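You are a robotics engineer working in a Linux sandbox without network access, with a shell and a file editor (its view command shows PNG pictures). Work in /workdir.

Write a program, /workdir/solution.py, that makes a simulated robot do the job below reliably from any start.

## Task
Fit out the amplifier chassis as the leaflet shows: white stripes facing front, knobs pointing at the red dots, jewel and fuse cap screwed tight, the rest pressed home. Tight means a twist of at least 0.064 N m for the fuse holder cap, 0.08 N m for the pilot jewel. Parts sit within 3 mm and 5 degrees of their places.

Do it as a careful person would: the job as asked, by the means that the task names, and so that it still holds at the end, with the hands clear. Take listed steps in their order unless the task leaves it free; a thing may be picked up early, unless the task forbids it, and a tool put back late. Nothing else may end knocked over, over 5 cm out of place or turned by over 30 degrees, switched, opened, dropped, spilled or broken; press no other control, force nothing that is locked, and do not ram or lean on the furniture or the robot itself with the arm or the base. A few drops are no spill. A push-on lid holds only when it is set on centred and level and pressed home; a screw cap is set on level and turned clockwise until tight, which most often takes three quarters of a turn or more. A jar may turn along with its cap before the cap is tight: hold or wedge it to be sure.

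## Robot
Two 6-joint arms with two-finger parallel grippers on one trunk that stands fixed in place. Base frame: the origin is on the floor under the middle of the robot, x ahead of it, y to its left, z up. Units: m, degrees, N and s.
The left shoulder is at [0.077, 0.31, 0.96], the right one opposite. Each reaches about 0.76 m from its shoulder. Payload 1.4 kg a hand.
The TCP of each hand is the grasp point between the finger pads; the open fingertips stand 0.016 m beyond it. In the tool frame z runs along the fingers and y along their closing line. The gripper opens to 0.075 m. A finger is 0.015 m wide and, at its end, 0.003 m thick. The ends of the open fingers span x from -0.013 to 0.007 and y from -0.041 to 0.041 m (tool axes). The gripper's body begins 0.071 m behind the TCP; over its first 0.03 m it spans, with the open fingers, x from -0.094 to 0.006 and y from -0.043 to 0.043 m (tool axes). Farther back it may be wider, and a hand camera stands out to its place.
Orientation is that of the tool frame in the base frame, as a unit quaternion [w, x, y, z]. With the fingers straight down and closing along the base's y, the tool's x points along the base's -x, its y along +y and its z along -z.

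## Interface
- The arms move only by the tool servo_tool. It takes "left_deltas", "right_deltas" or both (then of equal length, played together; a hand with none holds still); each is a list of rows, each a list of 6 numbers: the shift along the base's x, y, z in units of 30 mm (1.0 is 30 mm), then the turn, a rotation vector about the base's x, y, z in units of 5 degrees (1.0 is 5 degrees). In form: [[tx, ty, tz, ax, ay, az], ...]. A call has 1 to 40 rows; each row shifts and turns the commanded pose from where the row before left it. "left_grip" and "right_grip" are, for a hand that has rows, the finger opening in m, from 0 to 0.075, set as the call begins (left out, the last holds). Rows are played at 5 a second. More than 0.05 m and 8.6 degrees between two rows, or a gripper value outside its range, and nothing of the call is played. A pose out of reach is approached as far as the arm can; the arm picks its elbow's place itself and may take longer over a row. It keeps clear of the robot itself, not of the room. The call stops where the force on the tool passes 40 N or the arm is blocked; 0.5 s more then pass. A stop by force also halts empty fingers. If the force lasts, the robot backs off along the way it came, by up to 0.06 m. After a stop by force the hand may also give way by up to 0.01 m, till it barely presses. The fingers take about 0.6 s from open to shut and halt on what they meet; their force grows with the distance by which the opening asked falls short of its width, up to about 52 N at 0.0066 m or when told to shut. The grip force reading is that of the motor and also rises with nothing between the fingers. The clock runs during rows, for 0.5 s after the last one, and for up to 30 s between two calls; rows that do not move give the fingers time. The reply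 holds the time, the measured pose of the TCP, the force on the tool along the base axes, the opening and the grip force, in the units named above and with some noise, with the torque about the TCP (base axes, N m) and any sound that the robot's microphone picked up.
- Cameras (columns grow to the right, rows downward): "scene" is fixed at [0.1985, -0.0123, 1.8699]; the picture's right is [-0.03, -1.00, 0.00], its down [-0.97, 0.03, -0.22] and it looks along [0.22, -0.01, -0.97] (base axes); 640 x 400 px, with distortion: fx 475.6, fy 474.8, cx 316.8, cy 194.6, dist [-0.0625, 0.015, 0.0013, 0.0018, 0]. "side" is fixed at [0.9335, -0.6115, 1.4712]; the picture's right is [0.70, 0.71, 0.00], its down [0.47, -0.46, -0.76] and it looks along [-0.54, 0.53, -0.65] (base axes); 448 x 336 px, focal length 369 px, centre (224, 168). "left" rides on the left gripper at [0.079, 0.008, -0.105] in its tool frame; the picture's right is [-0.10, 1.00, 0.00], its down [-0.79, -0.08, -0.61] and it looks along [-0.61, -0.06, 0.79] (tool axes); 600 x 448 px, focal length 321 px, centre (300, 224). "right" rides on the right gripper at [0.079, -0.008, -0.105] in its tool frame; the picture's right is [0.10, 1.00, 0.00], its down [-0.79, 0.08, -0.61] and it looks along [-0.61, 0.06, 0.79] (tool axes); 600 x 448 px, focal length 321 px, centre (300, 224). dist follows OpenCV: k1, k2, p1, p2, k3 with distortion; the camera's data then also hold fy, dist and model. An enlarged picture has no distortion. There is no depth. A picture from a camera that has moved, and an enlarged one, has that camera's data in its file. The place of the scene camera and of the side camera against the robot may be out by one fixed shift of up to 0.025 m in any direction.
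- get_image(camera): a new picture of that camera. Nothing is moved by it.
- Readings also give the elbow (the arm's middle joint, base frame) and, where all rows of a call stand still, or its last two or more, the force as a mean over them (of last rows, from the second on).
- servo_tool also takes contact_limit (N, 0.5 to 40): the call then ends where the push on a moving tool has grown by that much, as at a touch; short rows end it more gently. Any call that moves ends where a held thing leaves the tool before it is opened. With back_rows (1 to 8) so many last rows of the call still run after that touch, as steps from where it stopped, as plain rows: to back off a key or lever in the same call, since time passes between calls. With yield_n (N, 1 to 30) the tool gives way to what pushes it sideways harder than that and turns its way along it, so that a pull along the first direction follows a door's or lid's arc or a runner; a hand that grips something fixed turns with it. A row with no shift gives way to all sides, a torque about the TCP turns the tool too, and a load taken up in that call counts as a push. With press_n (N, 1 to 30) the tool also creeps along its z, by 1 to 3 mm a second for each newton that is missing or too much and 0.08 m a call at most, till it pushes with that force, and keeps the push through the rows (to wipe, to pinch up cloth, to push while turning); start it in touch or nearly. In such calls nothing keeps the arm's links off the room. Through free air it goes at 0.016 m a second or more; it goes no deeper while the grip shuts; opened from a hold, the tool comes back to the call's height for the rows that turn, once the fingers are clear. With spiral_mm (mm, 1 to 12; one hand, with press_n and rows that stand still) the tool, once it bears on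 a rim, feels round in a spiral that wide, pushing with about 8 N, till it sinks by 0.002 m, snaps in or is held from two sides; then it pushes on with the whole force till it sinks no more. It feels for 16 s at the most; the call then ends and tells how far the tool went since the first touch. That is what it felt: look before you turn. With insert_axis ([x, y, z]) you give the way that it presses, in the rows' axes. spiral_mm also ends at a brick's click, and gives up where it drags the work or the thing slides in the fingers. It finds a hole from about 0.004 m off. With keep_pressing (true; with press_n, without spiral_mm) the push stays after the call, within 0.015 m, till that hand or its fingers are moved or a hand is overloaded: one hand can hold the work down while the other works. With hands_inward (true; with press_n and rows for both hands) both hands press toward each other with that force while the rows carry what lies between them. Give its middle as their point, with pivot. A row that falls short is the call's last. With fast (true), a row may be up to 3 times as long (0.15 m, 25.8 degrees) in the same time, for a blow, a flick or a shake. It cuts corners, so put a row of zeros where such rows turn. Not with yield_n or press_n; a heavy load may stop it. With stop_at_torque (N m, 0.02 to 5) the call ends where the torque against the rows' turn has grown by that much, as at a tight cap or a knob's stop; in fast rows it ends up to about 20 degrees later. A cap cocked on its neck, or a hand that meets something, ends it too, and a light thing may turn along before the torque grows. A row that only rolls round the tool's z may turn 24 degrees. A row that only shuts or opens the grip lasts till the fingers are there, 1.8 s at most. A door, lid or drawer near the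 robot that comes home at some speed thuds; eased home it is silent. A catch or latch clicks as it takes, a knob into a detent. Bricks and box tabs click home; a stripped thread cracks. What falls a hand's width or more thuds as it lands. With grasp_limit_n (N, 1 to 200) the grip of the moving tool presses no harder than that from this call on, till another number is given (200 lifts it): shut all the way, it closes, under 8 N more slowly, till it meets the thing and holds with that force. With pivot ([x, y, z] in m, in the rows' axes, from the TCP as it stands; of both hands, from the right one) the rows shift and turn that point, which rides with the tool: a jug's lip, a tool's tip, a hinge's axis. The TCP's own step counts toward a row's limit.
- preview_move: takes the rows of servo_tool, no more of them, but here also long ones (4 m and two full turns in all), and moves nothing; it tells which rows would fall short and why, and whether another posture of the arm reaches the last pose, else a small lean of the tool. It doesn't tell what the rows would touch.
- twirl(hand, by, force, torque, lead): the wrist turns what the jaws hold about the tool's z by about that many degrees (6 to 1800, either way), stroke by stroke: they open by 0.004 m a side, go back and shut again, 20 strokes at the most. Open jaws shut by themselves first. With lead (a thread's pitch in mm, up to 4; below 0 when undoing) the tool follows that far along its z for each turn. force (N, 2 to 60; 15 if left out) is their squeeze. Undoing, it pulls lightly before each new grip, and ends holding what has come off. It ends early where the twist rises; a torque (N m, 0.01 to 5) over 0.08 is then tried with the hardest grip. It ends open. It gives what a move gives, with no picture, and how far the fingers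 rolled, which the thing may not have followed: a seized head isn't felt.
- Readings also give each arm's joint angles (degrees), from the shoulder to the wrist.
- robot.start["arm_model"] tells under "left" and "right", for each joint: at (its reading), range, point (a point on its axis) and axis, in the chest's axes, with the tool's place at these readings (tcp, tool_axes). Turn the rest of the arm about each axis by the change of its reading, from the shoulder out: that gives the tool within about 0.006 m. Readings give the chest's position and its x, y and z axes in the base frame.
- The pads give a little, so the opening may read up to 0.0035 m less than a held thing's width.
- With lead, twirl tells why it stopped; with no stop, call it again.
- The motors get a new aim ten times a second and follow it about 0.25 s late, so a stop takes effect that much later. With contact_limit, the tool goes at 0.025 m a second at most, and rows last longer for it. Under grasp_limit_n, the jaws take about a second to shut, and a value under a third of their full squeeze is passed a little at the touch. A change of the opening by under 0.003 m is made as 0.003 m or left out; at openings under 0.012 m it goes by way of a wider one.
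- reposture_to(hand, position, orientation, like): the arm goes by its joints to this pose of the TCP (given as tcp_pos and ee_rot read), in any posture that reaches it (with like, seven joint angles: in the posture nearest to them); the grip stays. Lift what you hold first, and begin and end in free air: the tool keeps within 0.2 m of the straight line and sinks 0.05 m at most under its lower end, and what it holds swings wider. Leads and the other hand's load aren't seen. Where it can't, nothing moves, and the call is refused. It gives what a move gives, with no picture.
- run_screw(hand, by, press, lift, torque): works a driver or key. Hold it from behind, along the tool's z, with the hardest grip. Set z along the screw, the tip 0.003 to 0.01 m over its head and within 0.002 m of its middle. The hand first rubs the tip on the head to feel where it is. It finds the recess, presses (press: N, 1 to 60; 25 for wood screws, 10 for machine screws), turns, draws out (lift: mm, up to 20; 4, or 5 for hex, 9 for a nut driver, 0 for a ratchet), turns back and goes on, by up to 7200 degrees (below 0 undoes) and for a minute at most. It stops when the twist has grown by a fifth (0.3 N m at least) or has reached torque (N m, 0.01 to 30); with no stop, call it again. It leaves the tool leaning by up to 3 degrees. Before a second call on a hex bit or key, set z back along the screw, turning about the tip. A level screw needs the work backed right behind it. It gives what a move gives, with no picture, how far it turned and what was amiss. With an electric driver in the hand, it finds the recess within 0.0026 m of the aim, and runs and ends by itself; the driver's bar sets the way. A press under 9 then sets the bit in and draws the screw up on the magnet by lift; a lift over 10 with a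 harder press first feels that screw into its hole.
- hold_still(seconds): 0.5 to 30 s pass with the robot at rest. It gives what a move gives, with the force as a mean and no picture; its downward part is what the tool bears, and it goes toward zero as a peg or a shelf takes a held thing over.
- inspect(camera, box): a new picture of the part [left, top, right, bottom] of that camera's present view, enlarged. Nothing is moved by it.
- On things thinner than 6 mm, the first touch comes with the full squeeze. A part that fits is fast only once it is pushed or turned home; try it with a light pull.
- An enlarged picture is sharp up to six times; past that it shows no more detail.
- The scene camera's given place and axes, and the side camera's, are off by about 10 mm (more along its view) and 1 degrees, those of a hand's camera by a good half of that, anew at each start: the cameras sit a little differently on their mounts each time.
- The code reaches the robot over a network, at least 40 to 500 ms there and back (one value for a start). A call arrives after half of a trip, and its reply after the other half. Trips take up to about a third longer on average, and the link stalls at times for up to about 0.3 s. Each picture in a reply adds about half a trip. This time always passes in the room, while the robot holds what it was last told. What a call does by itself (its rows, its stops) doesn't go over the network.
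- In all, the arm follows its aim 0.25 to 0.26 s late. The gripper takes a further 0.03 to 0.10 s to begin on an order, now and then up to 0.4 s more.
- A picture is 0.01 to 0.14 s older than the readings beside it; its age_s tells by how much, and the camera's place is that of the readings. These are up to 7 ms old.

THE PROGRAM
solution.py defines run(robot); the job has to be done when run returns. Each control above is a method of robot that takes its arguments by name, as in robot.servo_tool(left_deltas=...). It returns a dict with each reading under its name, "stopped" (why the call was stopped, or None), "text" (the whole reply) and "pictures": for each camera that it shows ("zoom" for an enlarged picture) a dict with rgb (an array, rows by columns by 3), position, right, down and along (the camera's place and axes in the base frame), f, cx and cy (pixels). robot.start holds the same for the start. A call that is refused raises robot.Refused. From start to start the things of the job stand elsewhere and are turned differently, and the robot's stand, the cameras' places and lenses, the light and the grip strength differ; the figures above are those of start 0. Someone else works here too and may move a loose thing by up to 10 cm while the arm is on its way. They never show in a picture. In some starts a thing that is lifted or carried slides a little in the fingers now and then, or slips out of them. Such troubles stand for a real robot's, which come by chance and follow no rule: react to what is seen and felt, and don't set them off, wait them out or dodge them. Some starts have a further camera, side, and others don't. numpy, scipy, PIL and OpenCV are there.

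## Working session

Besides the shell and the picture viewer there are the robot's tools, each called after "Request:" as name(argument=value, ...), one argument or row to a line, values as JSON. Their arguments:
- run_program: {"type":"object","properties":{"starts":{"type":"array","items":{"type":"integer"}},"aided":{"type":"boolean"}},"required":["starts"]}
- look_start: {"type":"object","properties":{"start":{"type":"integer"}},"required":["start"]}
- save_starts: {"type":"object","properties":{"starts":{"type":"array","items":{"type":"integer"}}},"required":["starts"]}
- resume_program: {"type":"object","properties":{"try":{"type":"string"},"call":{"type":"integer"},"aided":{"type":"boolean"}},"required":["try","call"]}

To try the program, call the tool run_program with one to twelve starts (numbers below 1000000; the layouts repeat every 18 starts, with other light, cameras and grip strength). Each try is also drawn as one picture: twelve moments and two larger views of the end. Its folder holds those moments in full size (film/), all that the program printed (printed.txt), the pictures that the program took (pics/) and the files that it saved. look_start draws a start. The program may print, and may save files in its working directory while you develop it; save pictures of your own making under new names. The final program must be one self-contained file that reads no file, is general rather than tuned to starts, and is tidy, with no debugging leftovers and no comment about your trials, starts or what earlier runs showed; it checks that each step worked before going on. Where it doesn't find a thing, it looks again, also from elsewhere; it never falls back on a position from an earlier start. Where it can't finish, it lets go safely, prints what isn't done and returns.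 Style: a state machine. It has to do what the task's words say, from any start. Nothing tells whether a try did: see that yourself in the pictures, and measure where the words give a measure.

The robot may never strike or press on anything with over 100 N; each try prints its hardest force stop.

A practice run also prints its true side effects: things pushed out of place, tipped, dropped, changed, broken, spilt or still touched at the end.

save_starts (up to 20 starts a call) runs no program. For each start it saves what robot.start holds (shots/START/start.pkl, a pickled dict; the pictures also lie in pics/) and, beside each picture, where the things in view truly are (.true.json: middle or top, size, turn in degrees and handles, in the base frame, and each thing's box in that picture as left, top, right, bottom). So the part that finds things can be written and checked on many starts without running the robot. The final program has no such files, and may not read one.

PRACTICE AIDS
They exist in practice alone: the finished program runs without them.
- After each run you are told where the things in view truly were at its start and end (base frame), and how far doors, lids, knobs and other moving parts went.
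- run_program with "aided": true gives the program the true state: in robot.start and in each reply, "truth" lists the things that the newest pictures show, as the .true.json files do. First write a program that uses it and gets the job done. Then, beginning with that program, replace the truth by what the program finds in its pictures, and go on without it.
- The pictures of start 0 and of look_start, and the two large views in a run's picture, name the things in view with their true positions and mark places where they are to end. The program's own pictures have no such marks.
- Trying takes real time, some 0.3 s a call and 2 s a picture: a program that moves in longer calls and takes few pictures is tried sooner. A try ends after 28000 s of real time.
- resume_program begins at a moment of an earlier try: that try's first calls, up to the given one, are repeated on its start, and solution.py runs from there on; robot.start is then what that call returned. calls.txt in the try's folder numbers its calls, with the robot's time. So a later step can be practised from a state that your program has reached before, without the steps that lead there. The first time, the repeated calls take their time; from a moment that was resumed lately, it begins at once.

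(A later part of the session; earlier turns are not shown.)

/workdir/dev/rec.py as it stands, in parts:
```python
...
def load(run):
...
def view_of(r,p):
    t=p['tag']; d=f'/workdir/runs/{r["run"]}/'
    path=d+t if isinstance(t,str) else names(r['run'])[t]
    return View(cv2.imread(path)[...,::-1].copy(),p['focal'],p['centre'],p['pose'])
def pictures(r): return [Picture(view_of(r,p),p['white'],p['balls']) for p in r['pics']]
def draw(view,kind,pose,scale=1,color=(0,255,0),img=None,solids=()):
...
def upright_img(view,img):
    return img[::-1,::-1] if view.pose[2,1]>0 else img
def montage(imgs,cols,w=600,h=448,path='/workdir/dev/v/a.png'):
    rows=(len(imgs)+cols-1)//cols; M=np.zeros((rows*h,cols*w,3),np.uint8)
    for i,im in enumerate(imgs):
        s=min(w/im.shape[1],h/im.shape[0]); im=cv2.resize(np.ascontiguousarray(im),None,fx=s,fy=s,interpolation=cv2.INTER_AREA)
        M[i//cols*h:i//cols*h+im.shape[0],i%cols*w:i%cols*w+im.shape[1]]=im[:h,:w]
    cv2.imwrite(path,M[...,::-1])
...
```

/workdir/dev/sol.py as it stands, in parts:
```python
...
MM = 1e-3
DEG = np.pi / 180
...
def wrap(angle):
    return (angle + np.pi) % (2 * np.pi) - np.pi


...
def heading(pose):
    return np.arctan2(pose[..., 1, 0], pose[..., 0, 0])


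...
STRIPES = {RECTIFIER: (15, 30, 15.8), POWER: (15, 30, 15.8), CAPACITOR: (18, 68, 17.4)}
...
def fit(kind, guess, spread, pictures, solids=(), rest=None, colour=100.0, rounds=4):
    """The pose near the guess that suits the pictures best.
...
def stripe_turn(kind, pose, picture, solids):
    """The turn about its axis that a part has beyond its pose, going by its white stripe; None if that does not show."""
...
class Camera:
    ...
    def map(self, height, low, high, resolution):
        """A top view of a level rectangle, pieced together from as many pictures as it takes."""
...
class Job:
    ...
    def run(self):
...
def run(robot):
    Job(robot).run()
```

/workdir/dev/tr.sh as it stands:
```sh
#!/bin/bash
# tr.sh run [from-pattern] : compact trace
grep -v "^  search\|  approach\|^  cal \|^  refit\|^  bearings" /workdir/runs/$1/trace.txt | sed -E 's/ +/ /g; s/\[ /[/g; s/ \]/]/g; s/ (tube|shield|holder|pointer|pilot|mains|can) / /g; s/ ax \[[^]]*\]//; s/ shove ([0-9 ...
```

View /workdir/dev/v/a.png

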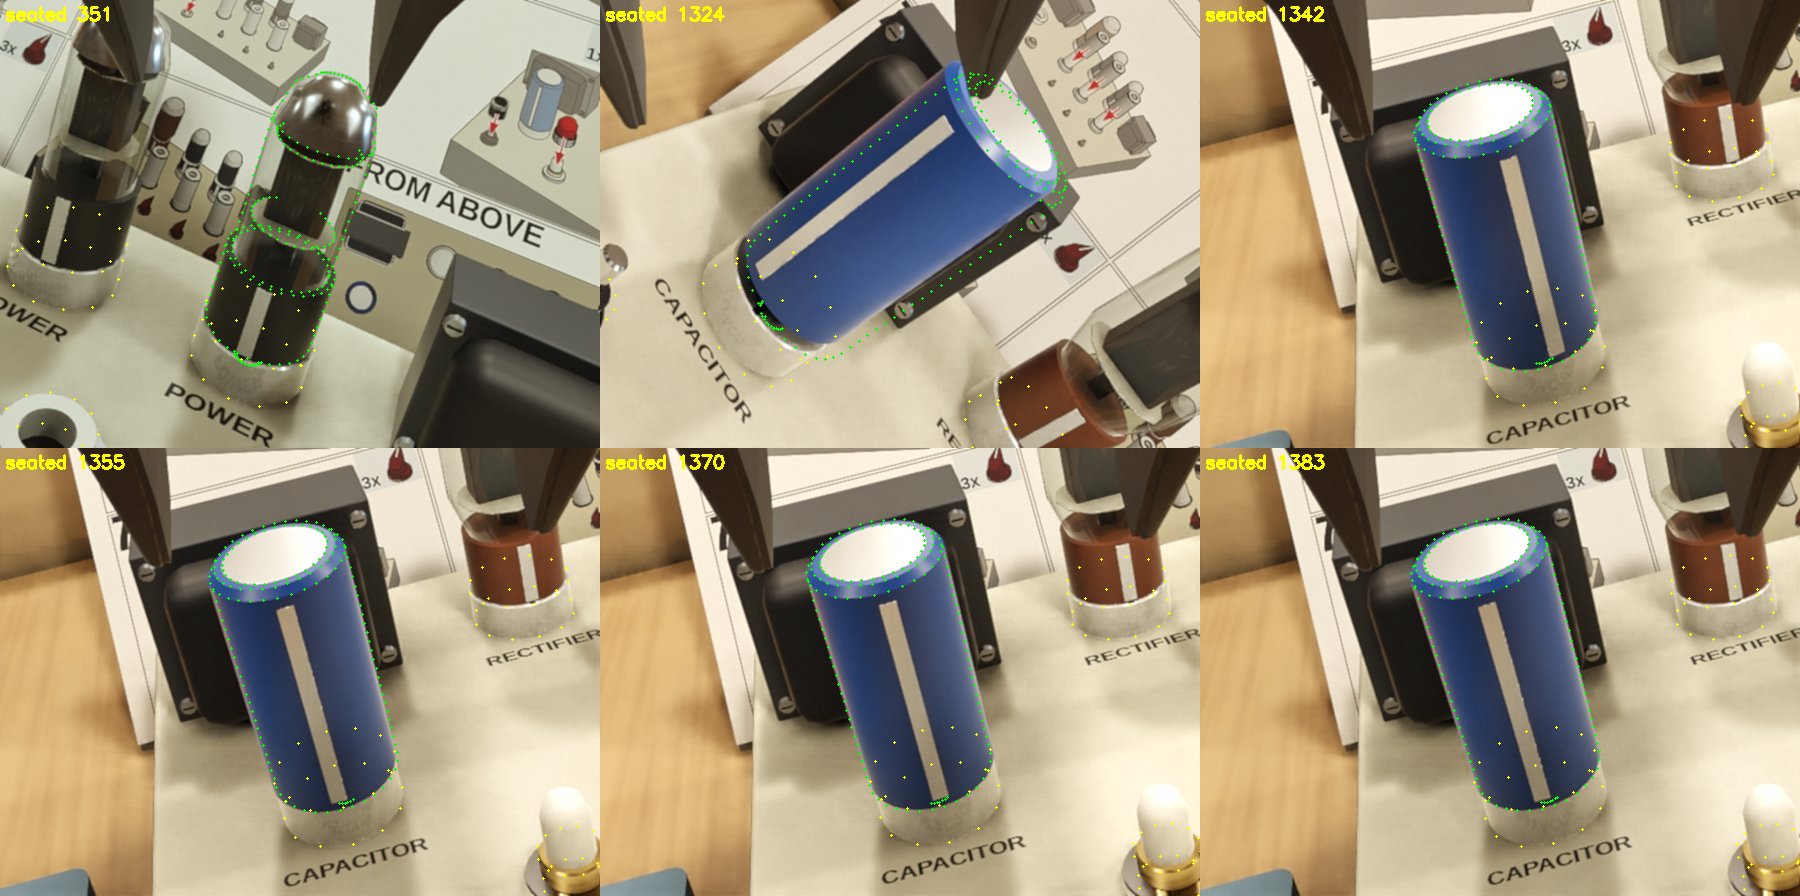

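```bash
cd /workdir/dev; cat > st2.py <<'EOF'
from rec import *
from multiprocessing import Pool
cv2.setNumThreads(1)
R=[r for run in sorted(glob.glob('/workdir/runs/030*')) for r in load(os.path.basename(run)) if r['name']=='seated' and r['K'] in STRIPES and r['truth']]
seen=set(); Q=[]
for r in R:
    t=(r['truth']['yaw']+270)%360-180; k=(r['run'],r['kind'],t,round(r['guess'][1,3],2))
    if abs(t)<85 and k not in seen: seen.add(k); r['t']=t; Q.append(r)
def one(i):
    r=Q[i]; kind=r['K']; pic=pictures(r)[0]; out=[]
    h=kind.length/2
    for colour,rounds in ((100,4),(30,5),(10,6)):
        spread=[(.3*MM,0,0,0,0,0),(0,.3*MM,0,0,0,0),(0,0,2.5*MM,0,0,0),np.array([h,0,0,0,1,0])*1.5*DEG,np.array([0,-h,0,1,0,0])*1.5*DEG]
        m=fit(kind,r['guess'],spread,[pic],r['solids'],colour=colour,rounds=rounds)
        row=[]
        for dr in (0,.6,1):
            old=STRIPES[kind]; STRIPES[kind]=(*old[:2],old[2]+dr); s=stripe_turn(kind,m.pose,pic,r['solids']); STRIPES[kind]=old
            row.append(np.nan if s is None else wrap(heading(m.pose)+s)/DEG-r['t'])
        out.append(row+[m.edges])
    return r['run'][-2:],r['kind'][:5],r['t'],np.array(out)
if __name__=='__main__':
    with Pool(2) as p: res=p.map(one,range(len(Q)))
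    for a in sorted(res,key=lambda a:(a[1],a[2])): print(*a[:3],*[str(x.round(1)[:3])+f' {x[3]:.2f}' for x in a[3]])
    E=np.array([a[3] for a in res]); print(np.sqrt(np.nanmean(E**2,0)))
EOF
export OMP_NUM_THREADS=1 OPENBLAS_NUM_THREADS=1; time python3 st2.py | sed -E 's/ +/ /g'
```

```text
53 can c -22.0 [-3.2 -2.1 -1.4] 0.16 [-3.6 -2.5 -1.7] 0.16 [-3.8 -2.7 -2. ] 0.16
41 can c -1.0 [-0.1 0.1 0.2] 0.31 [-0. 0.2 0.3] 0.31 [0. 0.3 0.4] 0.31
53 can c -1.0 [-0.9 -0.8 -0.7] 0.27 [-0.2 -0.1 -0.1] 0.28 [-0.2 -0.1 -0. ] 0.28
53 can c 2.0 [1. 0.9 0.8] 0.27 [0.4 0.4 0.3] 0.28 [0.2 0.2 0.2] 0.28
41 can c 5.0 [-0.6 -0.8 -0.9] 0.29 [-0.6 -0.8 -0.9] 0.29 [-0.6 -0.7 -0.9] 0.29
53 can c 12.0 [1. 0.5 0.2] 0.29 [0.7 0.3 0. ] 0.29 [ 0.7 0.2 -0. ] 0.29
36 power -76.0 [nan nan nan] 0.29 [nan nan nan] 0.29 [nan nan nan] 0.29
50 power -50.0 [-3.7 -0.6 1.1] 0.29 [-3.8 -0.7 1.1] 0.29 [-3.9 -0.7 1.1] 0.30
41 power -38.0 [-1.5 0.5 1.8] 0.21 [-1.4 0.6 1.8] 0.21 [-1.5 0.5 1.8] 0.21
53 power -35.0 [-3.8 -2.1 -1.1] 0.18 [-3.9 -2.2 -1.2] 0.18 [-3.9 -2.2 -1.2] 0.18
36 power -26.0 [-1. 0.3 1. ] 0.25 [-1.1 0.2 0.9] 0.25 [-1.1 0.2 0.9] 0.25
46 power -2.0 [-0.2 0.1 0.3] 0.28 [-0.2 0.2 0.4] 0.28 [-0.1 0.2 0.4] 0.28
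36 power -1.0 [1. 1.1 1.2] 0.22 [1. 1.1 1.1] 0.23 [1. 1.1 1.1] 0.23
41 power -1.0 [ 0.7 0.3 -0. ] 0.24 [ 0.6 0.2 -0.1] 0.24 [ 0.5 0.1 -0.2] 0.24
46 power -1.0 [-0. 0.1 0.3] 0.21 [0.1 0.3 0.4] 0.21 [0.1 0.3 0.4] 0.21
36 power 0.0 [-0.4 -0.3 -0.1] 0.28 [-0.4 -0.3 -0.1] 0.28 [-0.4 -0.3 -0.1] 0.28
53 power 0.0 [0.4 0.6 0.7] 0.24 [0.4 0.5 0.7] 0.24 [0.3 0.5 0.6] 0.24
41 power 1.0 [-0. 0.2 0.3] 0.26 [0. 0.3 0.3] 0.26 [-0. 0.2 0.3] 0.26
50 power 1.0 [0.2 0.2 0.2] 0.22 [0.1 0.1 0.1] 0.22 [0. 0.1 0.1] 0.22
50 power 4.0 [-0.4 -0.4 -0.5] 0.24 [-0.4 -0.4 -0.5] 0.24 [-0.4 -0.4 -0.5] 0.24
50 power 4.0 [-0.9 -0.8 -0.7] 0.24 [-0.9 -0.8 -0.7] 0.24 [-0.9 -0.8 -0.7] 0.24
53 power 4.0 [-0.1 -0.1 -0.1] 0.23 [-0.1 -0.1 -0.1] 0.23 [-0.1 -0.1 -0.1] 0.23
41 power 13.0 [1.7 0.9 0.5] 0.23 [1.5 0.7 0.3] 0.23 [1.4 0.7 0.2] 0.23
53 power 15.0 [-0.2 -0.5 -0.6] 0.24 [-0.2 -0.5 -0.6] 0.24 [-0.3 -0.5 -0.7] 0.24
36 power 19.0 [ 1.1 0.3 -0.2] 0.23 [ 1.1 0.3 -0.2] 0.24 [ 1.1 0.3 -0.3] 0.24
46 power 21.0 [2.1 1. 0.3] 0.20 [ 1.7 0.5 -0.1] 0.22 [ 1.5 0.4 -0.3] 0.22
46 power 40.0 [ 3.2 0.5 -1.2] 0.23 [ 3.1 0.3 -1.4] 0.24 [ 3.1 0.4 -1.3] 0.24
50 power 55.0 [ 4.7 1.4 -0.6] 0.23 [ 4.8 1.4 -0.6] 0.23 [ 4.7 1.4 -0.6] 0.23
36 power 73.0 [nan nan nan] 0.23 [nan nan nan] 0.23 [nan nan nan] 0.23
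53 recti -76.0 [nan nan nan] 0.28 [nan nan nan] 0.28 [nan nan nan] 0.28
41 recti -37.0 [-0.1 1.5 2.5] 0.26 [-0.2 1.5 2.5] 0.26 [-0.2 1.5 2.5] 0.26
39 recti -4.0 [0.7 0.8 0.9] 0.23 [0.8 0.9 1. ] 0.24 [0.8 0.9 1.1] 0.24
36 recti -2.0 [0. 0. 0.1] 0.27 [0.1 0.1 0.2] 0.27 [0.1 0.1 0.1] 0.27
50 recti -1.0 [0.3 0.3 0.3] 0.23 [0.8 0.7 0.6] 0.23 [0.8 0.7 0.6] 0.24
46 recti 0.0 [0.1 0.1 0.1] 0.22 [0.2 0.2 0.2] 0.22 [0.2 0.2 0.2] 0.22
53 recti 0.0 [ 0.5 0.1 -0.1] 0.22 [ 0.4 0.1 -0.2] 0.22 [ 0.4 0.1 -0.2] 0.22
41 recti 1.0 [0.1 0.1 0. ] 0.27 [0.1 0.1 0.1] 0.27 [0.1 0.1 0. ] 0.27
53 recti 4.0 [ 0.3 -0. -0.3] 0.24 [ 0.2 -0.1 -0.4] 0.24 [ 0.2 -0.1 -0.3] 0.24
50 recti 14.0 [ 0. -0.5 -1. ] 0.23 [-0. -0.5 -1. ] 0.23 [ 0. -0.5 -1. ] 0.23
46 recti 15.0 [ 0.1 -0.5 -0.9] 0.25 [ 0.3 -0.2 -0.7] 0.25 [ 0.4 -0.2 -0.5] 0.25
39 recti 49.0 [ 4.1 0. -2.8] 0.21 [ 4.4 0.3 -2.6] 0.21 [ 4.2 0.1 -2.7] 0.21
36 recti 53.0 [ 4.5 0.8 -1.8] 0.24 [ 4.6 0.9 -1.7] 0.24 [ 4.6 0.8 -1.7] 0.24
53 recti 68.0 [nan nan nan] 0.22 [nan nan nan] 0.23 [nan nan nan] 0.23
[[1.798 0.766 0.968 0.245]
 [1.83 0.775 0.95 0.246]
 [1.816 0.776 0.967 0.247]]
real	0m12.009s
user	0m20.683s
sys	0m0.478s
```

```bash
cd /workdir; for s in 36 46 53 41; do dev/tr.sh 030_start$s | grep -n "" > /tmp/t$s.txt; done; n=$(grep "tick_off" /tmp/t36.txt | tail -1 | cut -d: -f1); sed -n "$n,\$p" /tmp/t36.txt | grep -v "pressed\|shove\|drift\|== survey\|== choose" | cut -c1-140 | head -90
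```

```text
369:== tick_off shield #699 t=1029
373:plan shield [110. -335. -44.] right slant 49 tool [-5. 0. 56.] roll -0.00 start 0.48 total 3.03 via [-175. -100. -27.] [0. 0. 1.]
374:== pick shield #709 t=1040
375: seen shield [109.9 -337.5 -44.1] e0.34 c0.40 s1.00 moved [-0.6 -1.5 0.3] 1d ERR [-0.1 -1.5 -0.1] tilt 90/90 yaw 127.0
376: grip 26.3 of 26.8 off [0.7 -0.1 0.9 -0. -0.1 0.3]
377:== put_down shield #717 t=1057
381: seen shield [-172.5 -99.2 -26.8] e0.31 c0.30 s1.00 moved [0. -0. 0.2] 1d ERR [-0.5 -0.2 0.2] tilt 0/0 yaw -170.0
382:plan shield [-173. -99. -27.] right slant 35 tool [-1. 0. 27.] roll 0.00 start 0.05 total 0.40 direct
383:== pick shield #734 t=1078
384: seen shield [-172.4 -99.8 -26.9] e0.22 c-0.31 s0.99 moved [0.1 -0.4 0.1] 1d ERR [-0.4 -0.8 0.1] tilt 1/0 yaw -170.0
388: seen shield [-9.4 122.5 31.] e0.11 c0.42 s0.97 moved [0.1 0.1 -0.] 1d ERR [-7.4 102.5 -1.] tilt 1/0 yaw -96.0
389:plan shield [-10. 122. 31.] left slant 49 tool [-1. 0. 41.] roll 0.00 start 0.05 total 0.62 direct
390:== pick shield #745 t=1092
391: seen shield [-6.6 123.9 31.7] e0.16 c-0.23 s0.81 moved [1. -0.2 0.7] 1d ERR [-4.6 103.9 -0.3] tilt 0/0 yaw -96.0
395: seen shield [23.1 -17.5 31.] e0.09 c0.41 s1.00 moved [-0.4 0.1 0.] 1d ERR [25.1 25.5 -1.] tilt 179/0 yaw 46.0
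396:plan shield [23. -18. 31.] right slant 120 tool [-5. 0. 9.] roll -0.00 start 0.75 total 4.34 via [-210. -100. -45.] [0.5 -0.9 0.]
397:== pick shield #756 t=1107
398: seen shield [23.4 -17.6 31.] e0.00 c0.00 s0.00 moved [0. 0. -0.] 0d ERR [25.4 25.4 -1.] tilt 180/0 yaw 46.0
399: grip 21.6 of 26.8 off [0.6 -0.9 -0.4 -0.2 -0.2 -0.1]
400:!! Trouble the fingers missed the part #763
401:== recover shield #763 t=1126
404: gone shield e0.08 c0.38 s1.00
406: seen shield [23.2 -17.5 30.9] e0.07 c0.41 s1.00 moved [-0.5 0. -0.1] 1d ERR [25.2 25.5 -1.1] tilt 179/0 yaw 46.0
407:== look_around shield #774 t=1135
408: seen shield [32.3 -417.3 -44.2] e0.14 c0.98 s1.00 moved [-0. 0. 0.1] 0d ERR [204.3 -318.3 -17.2] tilt 91/0 yaw -170.0
410:plan shield [32. -417. -44.] right slant 49 tool [-5. 0. 56.] roll -0.00 start 0.44 total 3.00 via [-175. -100. -27.] [0. 0. 1.]
411:== pick shield #777 t=1144
412: seen shield [44.2 -417.4 -35.2] e0.13 c-0.46 s1.00 moved [0.4 -0.4 -0.3] 1d ERR [46.2 -374.4 -67.2] tilt 70/0 yaw 46.0
416: seen shield [-172.5 -99.1 -26.8] e0.30 c0.28 s1.00 moved [-0. -0. 0.2] 1d ERR [-0.5 -0.1 0.2] tilt 0/0 yaw -170.0
417:plan shield [-172. -99. -27.] right slant 35 tool [-1. 0. 27.] roll 0.00 start 0.05 total 0.40 direct
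418:== pick shield #788 t=1158
419: seen shield [-175.4 -101.6 -26.5] e0.28 c-0.32 s0.99 moved [-2.5 -2.1 0.5] 1d ERR [-3.4 -2.6 0.5] tilt 0/0 yaw -170.0
423: seen shield [23.1 -17.8 30.9] e0.08 c0.41 s1.00 moved [-0.6 -0.4 -0.1] 2d ERR [25.1 25.2 -1.1] tilt 179/0 yaw 46.0
424:== look_around shield #799 t=1174
425: seen shield [228.2 -590.9 -44.4] e0.14 c0.95 s1.00 moved [0.1 -0.2 -0.1] 1d ERR [230.2 -547.9 -76.4] tilt 91/0 yaw 46.0
427:== drag shield #802 t=1182
428: seen shield [228.6 -591.2 -44.6] e0.02 c-0.60 s1.00 moved [0.6 -0.1 -0.1] 1d ERR [230.6 -548.2 -76.6] tilt 90/0 yaw 46.0
430:== look_around shield #804 t=1189
431: seen shield [222. -583.8 -44.2] e0.13 c0.95 s1.00 moved [0. -0.1 -0.] 0d ERR [224. -540.8 -76.2] tilt 91/0 yaw 46.0
433:== drag shield #809 t=1200
434: seen shield [224. -581.8 -43.3] e0.03 c-0.60 s1.00 moved [0.2 -0.1 -0.2] 0d ERR [226. -538.8 -75.3] tilt 92/0 yaw 46.0
436:== look_around shield #811 t=1208
437: seen shield [224.8 -585.1 -44.2] e0.14 c0.97 s1.00 moved [-0.3 0.2 0.2] 1d ERR [226.8 -542.1 -76.2] tilt 90/0 yaw 46.0
439:== drag shield #816 t=1217
440: seen shield [232.1 -593.3 -41.5] e0.01 c-0.66 s1.00 moved [-0.1 0.1 -0.3] 1d ERR [234.1 -550.3 -73.5] tilt 97/0 yaw 46.0
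442:== look_around shield #818 t=1225
443: seen shield [216.1 -587.4 -44.5] e0.13 c0.96 s1.00 moved [0.1 -0.1 -0.] 0d ERR [218.1 -544.4 -76.5] tilt 90/0 yaw 46.0
445:== drag shield #823 t=1235
446: seen shield [218.2 -583.7 -42.6] e0.03 c-0.59 s1.00 moved [0.1 0.3 -0.2] 1d ERR [220.2 -540.7 -74.6] tilt 94/0 yaw 46.0
448:== look_around shield #825 t=1243
449: seen shield [224.4 -583.4 -44.2] e0.12 c0.96 s1.00 moved [-0.1 -0. -0.] 0d ERR [226.4 -540.4 -76.2] tilt 89/0 yaw 46.0
451:== drag shield #830 t=1252
452: seen shield [221.8 -583.2 -44.] e0.02 c-0.60 s1.00 moved [0.3 0.4 -0.1] 1d ERR [223.8 -540.2 -76.] tilt 91/0 yaw 46.0
454:== look_around shield #832 t=1260
455: seen shield [217.5 -583.5 -44.2] e0.13 c0.97 s1.00 moved [-0.1 0.2 0.2] 1d ERR [219.5 -540.5 -76.2] tilt 89/0 yaw 46.0
457:== drag shield #837 t=1270
458: seen shield [220.4 -582.2 -43.5] e0.02 c-0.58 s1.00 moved [-0. -0.2 0.1] 1d ERR [222.4 -539.2 -75.5] tilt 92/0 yaw 46.0
460:== look_around shield #839 t=1278
461: seen shield [221.6 -590. -44.4] e0.13 c0.93 s1.00 moved [-0.1 0.1 0.1] 1d ERR [223.6 -547. -76.4] tilt 90/0 yaw 46.0
463:== drag shield #844 t=1288
464: seen shield [221.5 -590.6 -43.5] e0.02 c-0.60 s1.00 moved [0. -1.2 0.4] 1d ERR [223.5 -547.6 -75.5] tilt 92/0 yaw 46.0
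466:== look_around shield #846 t=1295
467: seen shield [220.1 -584.1 -42.8] e0.12 c0.95 s1.00 moved [-0.1 0.1 0.1] 0d ERR [222.1 -541.1 -74.8] tilt 87/0 yaw 46.0
469:== drag shield #851 t=1304
470: seen shield [218.7 -583.1 -42.3] e0.03 c-0.59 s1.00 moved [0.1 0.1 -0.2] 0d ERR [220.7 -540.1 -74.3] tilt 94/0 yaw 46.0
472:== look_around shield #853 t=1312
473: seen shield [225.3 -589.7 -44.4] e0.13 c0.93 s1.00 moved [0.1 0. 0.1] 1d ERR [227.3 -546.7 -76.4] tilt 90/0 yaw 46.0
475:== drag shield #858 t=1322
476: seen shield [236.3 -597. -41.] e0.02 c-0.66 s1.00 moved [0.8 0.5 0.3] 1d ERR [238.3 -554. -73.] tilt 96/0 yaw 46.0
478:== look_around shield #860 t=1329
479: seen shield [218.2 -588.1 -44.3] e0.13 c0.94 s1.00 moved [0. 0.1 0.1] 0d ERR [220.2 -545.1 -76.3] tilt 90/0 yaw 46.0
481:== drag shield #865 t=1339
482: seen shield [218. -587.7 -44.4] e0.02 c-0.59 s1.00 moved [-0.3 -0. -0.3] 1d ERR [220. -544.7 -76.4] tilt 91/0 yaw 46.0
484:== look_around shield #867 t=1346
485: seen shield [212.9 -585.9 -44.5] e0.13 c0.94 s1.00 moved [0. -0. -0.] 0d ERR [214.9 -542.9 -76.5] tilt 90/0 yaw 46.0
487:== drag shield #872 t=1356
488: seen shield [214.2 -584.2 -43.8] e0.03 c-0.58 s1.00 moved [0. 0.2 -0.1] 1d ERR [216.2 -541.2 -75.8] tilt 91/0 yaw 46.0
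490:== look_around shield #874 t=1364
491: seen shield [218.8 -591.7 -44.4] e0.12 c0.95 s1.00 moved [0. 0.1 0.1] 0d ERR [220.8 -548.7 -76.4] tilt 90/0 yaw 46.0
493:== drag shield #879 t=1373
494: seen shield [216.9 -592.6 -44.3] e0.02 c-0.60 s1.00 moved [-0. -0.2 0.2] 1d ERR [218.9 -549.6 -76.3] tilt 90/0 yaw 46.0
496:== look_around shield #881 t=1380
497: seen shield [222. -589.8 -44.5] e0.13 c0.94 s1.00 moved [0.1 -0. -0.] 0d ERR [224. -546.8 -76.5] tilt 90/0 yaw 46.0
499:== drag shield #886 t=1390
500: seen shield [223.2 -591.1 -44.5] e0.03 c-0.60 s1.00 moved [0. -0. -0.] 0d ERR [225.2 -548.1 -76.5] tilt 90/0 yaw 46.0
502:== look_around shield #888 t=1398
503: seen shield [220.3 -586.6 -44.6] e0.11 c0.94 s1.00 moved [0.2 -0.2 -0.1] 0d ERR [222.3 -543.6 -76.6] tilt 90/0 yaw 46.0
505:END 895 1416.5 cpu 206
```

```bash
cd /workdir; python3 dev/rec.py 030_start36 | tr ')' '\n' | grep seen | tail -52 | head -18 | tr -d '\n'; echo; n=$(grep "tick_off" /tmp/t46.txt | tail -1 | cut -d: -f1); sed -n "$n,\$p" /tmp/t46.txt | grep -v "pressed\|shove\|drift\|== survey\|== choose" | cut -c1-140 | head -100
```

```text
, ('seen', 485, ('seen', 511, ('seen', 515, ('seen', 524, ('seen', 526, ('seen', 536, ('seen', 556, ('seen', 557, ('seen', 559, ('seen', 563, ('seen', 656, ('seen', 658, ('seen', 711, ('seen', 734, ('seen', 736, ('seen', 745, ('seen', 747, ('seen', 756
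413:== tick_off shield #789 t=1510
417:plan shield [-207. -54. -43.] left slant 70 tool [-9. 0. 15.] roll -0.34 start 1.41 total 2.95 direct
418:== pick shield #797 t=1517
419: seen shield [-207.9 -54.8 -46.1] e0.23 c0.57 s1.00 moved [0.3 -0.7 -2.5] 1d ERR [-0.9 0.2 -2.1] tilt 88/90 yaw -60.0
421:plan shield [-208. -54. -44.] left slant 49 tool [-5. 0. 56.] roll -0.00 start 0.18 total 0.84 direct
422:== pick shield #799 t=1528
423: seen shield [-208.3 -53.7 -45.8] e0.17 c0.67 s1.00 moved [0. 0.9 -1.4] 1d ERR [-1.3 1.3 -1.8] tilt 89/90 yaw -60.0
424: grip 25.9 of 26.8 off [-0.3 0.4 -0.8 0.2 -0.1 -0.3]
425:== seat shield #807 t=1546
426: held shield [-6. -104.2 108.8] e0.17 c0.20 s0.98 moved [-1.9 2. -1.] 2d ERR [-1. 0.8 0.8] tilt 2/2 yaw 13.0
427: rubbed [0. 0.] [-3.5 2.6 -8.2]
428: felt [-3.5 2.6 47.8]
429: held shield [-4.4 -103.6 79.2] e0.20 c0.20 s0.99 moved [0.5 0.6 0.] 1d ERR [-0.4 1.4 0.2] tilt 1/0 yaw 15.0
430: held shield [-6.5 -102.6 102.1] e0.19 c0.21 s0.98 moved [0.1 1. 0.1] 2d ERR [-0.5 0.4 1.1] tilt 2/1 yaw 15.0
431: rubbed [-0.3 0.3] [-3.6 2.5 -10.7]
432: felt [-3.6 2.5 45.3]
433: held shield [-4.7 -105. 76.6] e0.19 c0.15 s0.99 moved [0.6 0.1 -0.1] 1d ERR [-0.7 1. 0.6] tilt 1/1 yaw 14.0
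434: held shield [-6.3 -104.2 100.7] e0.18 c0.20 s0.98 moved [0. 0.8 0.1] 2d ERR [-1.3 0.8 1.7] tilt 2/1 yaw 14.0
435: rubbed [0.1 -0.6] [-3.6 1.9 -8.5]
436: felt [-3.6 1.9 47.5]
437: held shield [-4.4 -104.4 79.2] e0.23 c0.18 s0.99 moved [0.7 0.4 -0.1] 2d ERR [-1.4 0.6 1.2] tilt 1/0 yaw 15.0
438: held shield [-5.2 -104.4 102.8] e0.19 c0.21 s0.99 moved [0.5 0.5 -0.1] 1d ERR [-1.2 -0.4 0.8] tilt 3/1 yaw 15.0
439: rubbed [0.5 0.6] [-3.5 2.6 -7.7]
440: felt [-3.5 2.6 48.3]
441: held shield [-4.3 -103.7 80.] e0.17 c0.18 s0.99 moved [0.5 0.2 -0.] 1d ERR [-0.3 0.3 1.] tilt 2/0 yaw 14.0
442: held shield [-7.1 -101.8 99.7] e0.18 c0.19 s0.99 moved [-0.4 1.1 0.2] 2d ERR [-1.1 1.2 1.7] tilt 1/1 yaw 14.0
443: rubbed [-0.9 -0.2] [-3.3 2.3 -10.1]
444: felt [-3.3 2.3 45.9]
445: held shield [-4.4 -104.5 77.3] e0.21 c0.19 s0.98 moved [0.7 0.3 -0.] 2d ERR [-0.4 0.5 0.3] tilt 2/0 yaw 14.0
446: held shield [-6. -103.8 102.9] e0.19 c0.23 s0.99 moved [-0.3 0.9 0.] 1d ERR [-2. 0.2 0.9] tilt 2/1 yaw 14.0
447: rubbed [0.8 -0.5] [-3.1 3.7 -8.3]
448: felt [-3.1 3.7 47.7]
449: held shield [-4.6 -104.4 78.7] e0.19 c0.20 s0.98 moved [1. 0.2 -0.1] 1d ERR [-0.6 1.6 0.7] tilt 1/0 yaw 14.0
450:!! Trouble the part does not go in #870
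451:== recover shield #870 t=1667
452:== put_down shield #873 t=1674
456: seen shield [-208.3 -100.9 -26.8] e0.26 c0.27 s1.00 moved [-0.1 0. 0.2] 0d ERR [-0.3 0.1 0.2] tilt 0/0 yaw 24.0
457:plan shield [-208. -101. -27.] right slant 35 tool [-1. 0. 27.] roll 0.00 start 0.05 total 0.43 direct
458:== pick shield #890 t=1693
459: seen shield [-208.7 -103. -26.9] e0.25 c-0.38 s0.99 moved [-0.6 -1.9 0.1] 1d ERR [-0.7 -2. 0.1] tilt 1/0 yaw 24.0
463:== look_around shield #900 t=1713
464: seen shield [-110.1 -362. -29.4] e0.02 c0.58 s1.00 moved [0.3 0.6 -1.1] 0d ERR [97.9 -261. -2.4] tilt 90/0 yaw 24.0
466:== look_around shield #903 t=1725
467: seen shield [-148.1 -462.6 -44.5] e0.05 c0.49 s1.00 moved [-0.1 0. -0.1] 0d ERR [59.9 -361.6 -17.5] tilt 90/0 yaw 24.0
469:== look_around shield #908 t=1742
470: seen shield [44.4 -543.8 -44.2] e0.12 c0.99 s1.00 moved [-0. 0.2 0.1] 0d ERR [46.4 -500.8 -76.2] tilt 90/0 yaw -128.0
472:plan shield [44. -544. -44.] right slant 49 tool [-5. 0. 56.] roll -0.00 start 0.45 total 3.04 via [-210. -150. -27.] [0. 0. 1.]
473:== pick shield #913 t=1758
474: seen shield [43.8 -543.2 -44.6] e0.05 c-0.58 s1.00 moved [-0.1 0.4 -0.5] 1d ERR [45.8 -500.2 -76.6] tilt 90/0 yaw -128.0
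478: seen shield [-208.4 -101. -26.8] e0.27 c0.28 s1.00 moved [-0.1 -0.1 0.2] 0d ERR [-0.4 0. 0.2] tilt 0/0 yaw 24.0
479:plan shield [-208. -101. -27.] right slant 35 tool [-1. 0. 27.] roll 0.00 start 0.05 total 0.43 direct
480:== pick shield #924 t=1774
481: seen shield [-208.4 -100.9 -27.5] e0.24 c-0.37 s1.00 moved [0. 0.3 -0.5] 0d ERR [-0.4 0.1 -0.5] tilt 0/0 yaw 24.0
485:== look_around shield #934 t=1794
486: seen shield [-87.3 -380.4 -28.3] e0.03 c0.84 s1.00 moved [0. 0. 0.] 0d ERR [120.7 -279.4 -1.3] tilt 91/0 yaw 24.0
488:== look_around shield #937 t=1806
490:== look_around shield #941 t=1822
491: seen shield [42.1 -525.5 -44.] e0.13 c0.98 s1.00 moved [-0.1 0.1 0.1] 0d ERR [44.1 -482.5 -76.] tilt 89/0 yaw -128.0
493:plan shield [42. -526. -44.] right slant 49 tool [-5. 0. 56.] roll -0.00 start 0.34 total 2.93 via [-210. -150. -27.] [0. 0. 1.]
494:== pick shield #946 t=1837
495: seen shield [41.6 -524.9 -43.8] e0.04 c-0.59 s1.00 moved [-0.1 0. -0.3] 0d ERR [43.6 -481.9 -75.8] tilt 88/0 yaw -128.0
499: seen shield [-208.2 -100.8 -26.9] e0.27 c0.28 s1.00 moved [-0. 0. 0.1] 0d ERR [-0.2 0.2 0.1] tilt 0/0 yaw 24.0
500:plan shield [-208. -101. -27.] right slant 35 tool [-1. 0. 27.] roll 0.00 start 0.05 total 0.43 direct
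501:== pick shield #957 t=1852
502: seen shield [-208.9 -100.7 -27.3] e0.27 c-0.35 s1.00 moved [-0.2 0. -0.3] 2d ERR [-0.9 0.3 -0.3] tilt 2/0 yaw 24.0
506:== look_around shield #967 t=1873
507: seen shield [-107.9 -363.3 -28.5] e0.01 c0.76 s1.00 moved [0. 0. -0.] 0d ERR [100.1 -262.3 -1.5] tilt 90/0 yaw 24.0
509:== look_around shield #970 t=1885
510: seen shield [-173.4 -490.4 -44.4] e0.06 c0.83 s1.00 moved [0.1 0.1 0.1] 0d ERR [34.6 -389.4 -17.4] tilt 90/0 yaw 24.0
512:== look_around shield #975 t=1902
513: seen shield [38.6 -544.7 -44.4] e0.11 c1.00 s1.00 moved [-0.1 -0.1 -0.1] 1d ERR [246.6 -443.7 -17.4] tilt 91/0 yaw 24.0
515:plan shield [39. -545. -44.] right slant 130 tool [-5. 0. 8.] roll -0.00 start 0.43 total 4.00 via [-210. 0. -45.] [0.5 0.9 0.]
516:== pick shield #980 t=1917
517: seen shield [30.4 -542.1 -43.9] e0.03 c-0.59 s1.00 moved [-0.5 -0.1 -0.4] 1d ERR [238.4 -441.1 -16.9] tilt 87/0 yaw 24.0
521: seen shield [-208.4 -100.9 -26.9] e0.27 c0.28 s1.00 moved [-0.1 -0.1 0.1] 0d ERR [-0.4 0.1 0.1] tilt 0/0 yaw 24.0
522:plan shield [-208. -101. -27.] right slant 35 tool [-1. 0. 27.] roll 0.00 start 0.05 total 0.43 direct
523:== pick shield #991 t=1933
524: seen shield [-208.5 -101.2 -27.4] e0.26 c-0.37 s0.99 moved [-0.1 -0.1 -0.4] 2d ERR [-0.5 -0.2 -0.4] tilt 2/0 yaw 24.0
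528:== look_around shield #1001 t=1954
529: seen shield [-144.2 -393.6 -28.6] e0.06 c0.85 s0.91 moved [-0. -0.1 -0.1] 0d ERR [63.8 -292.6 -1.6] tilt 90/0 yaw 24.0
531:== look_around shield #1004 t=1966
532: seen shield [-167.5 -517.6 -44.3] e0.06 c0.88 s0.97 moved [0. -0. 0.] 0d ERR [40.5 -416.6 -17.3] tilt 90/0 yaw 24.0
534:== look_around shield #1009 t=1982
535: seen shield [42.7 -544.7 -44.6] e0.12 c0.99 s1.00 moved [-0. -0.1 -0.1] 0d ERR [44.7 -501.7 -76.6] tilt 90/0 yaw -128.0
537:plan shield [43. -545. -44.] right slant 49 tool [-5. 0. 56.] roll -0.00 start 0.46 total 3.04 via [-210. -150. -27.] [0. 0. 1.]
538:== pick shield #1014 t=1997
539: seen shield [42.6 -543.9 -44.3] e0.04 c-0.58 s1.00 moved [0.1 0.4 -0.] 1d ERR [44.6 -500.9 -76.3] tilt 90/0 yaw -128.0
543: seen shield [-208.3 -100.9 -26.8] e0.27 c0.27 s1.00 moved [-0.1 0. 0.2] 0d ERR [-0.3 0.1 0.2] tilt 0/0 yaw 24.0
544:plan shield [-208. -101. -27.] right slant 35 tool [-1. 0. 27.] roll 0.00 start 0.05 total 0.43 direct
545:== pick shield #1025 t=2013
546: seen shield [-208.6 -100.5 -27.5] e0.24 c-0.37 s0.99 moved [0.1 0.4 -0.5] 0d ERR [-0.6 0.5 -0.5] tilt 0/0 yaw 24.0
550:== look_around shield #1035 t=2033
551: seen shield [-105.6 -361.5 -28.6] e0.02 c0.80 s1.00 moved [0.1 -0. -0.1] 1d ERR [102.4 -260.5 -1.6] tilt 90/0 yaw 24.0
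553:== look_around shield #1038 t=2045
554: seen shield [-164.5 -489.4 -39.3] e0.08 c0.79 s0.96 moved [0. 0. 0.1] 0d ERR [43.5 -388.4 -12.3] tilt 80/0 yaw 24.0
556:plan shield [-165. -489. -39.] right slant 63 tool [-1. 0. 52.] roll 0.17 start 0.26 total 1.04 direct
557:== pick shield #1043 t=2062
558: seen shield [-165.3 -494.2 -40.7] e0.01 c-0.60 s1.00 moved [-0.1 -0.1 0.] 0d ERR [42.7 -393.2 -13.7] tilt 83/0 yaw 24.0
562: seen shield [-208.4 -100.9 -26.8] e0.26 c0.28 s1.00 moved [-0.1 -0.1 0.2] 0d ERR [-0.4 0.1 0.2] tilt 0/0 yaw 24.0
563:plan shield [-208. -101. -27.] right slant 35 tool [-1. 0. 27.] roll 0.00 start 0.05 total 0.43 direct
```

```bash
cd /workdir/dev; cat > v1.py <<'EOF'
from rec import *
imgs=[]
def add(run,name,n,which=None):
    for r in load(run):
        if r['n']==n and r['name']==name:
            for i,p in enumerate(r['pics']):
                if which is None or i==which:
                    v=view_of(r,p); im=draw(v,r['K'],r['match'] and r['match']['pose'])
                    im=np.ascontiguousarray(upright_img(v,im)); cv2.putText(im,f"{run[-2:]} {r['name']} {r['n']}",(5,20),0,.6,(255,255,0),2); imgs.append(im)
if __name__=='__main__':
  R=load('030_start46'); print([(r['name'],r['n']) for r in R if r['n']>797 and r['n']<915 and r['name'] in('held','seen')])
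  add('030_start36','seen',736); add('030_start36','seen',734)
  h=[r['n'] for r in R if r['name']=='held' and r['n']>807]
  add('030_start46','held',h[0]); add('030_start46','held',h[1])
  s=[r['n'] for r in R if r['name']=='seen' and r['n']>900]
  add('030_start46','seen',s[0]); add('030_start46','seen',s[2]); add('030_start46','seen',s[3])
  montage(imgs,3,500,374)
EOF
python3 v1.py
```

```text
[('seen', 799), ('seen', 801), ('held', 812), ('held', 819), ('held', 822), ('held', 829), ('held', 832), ('held', 839), ('held', 842), ('held', 849), ('held', 852), ('held', 859), ('held', 862), ('held', 869), ('seen', 890), ('seen', 892), ('seen', 903), ('seen', 908), ('seen', 913)]
```

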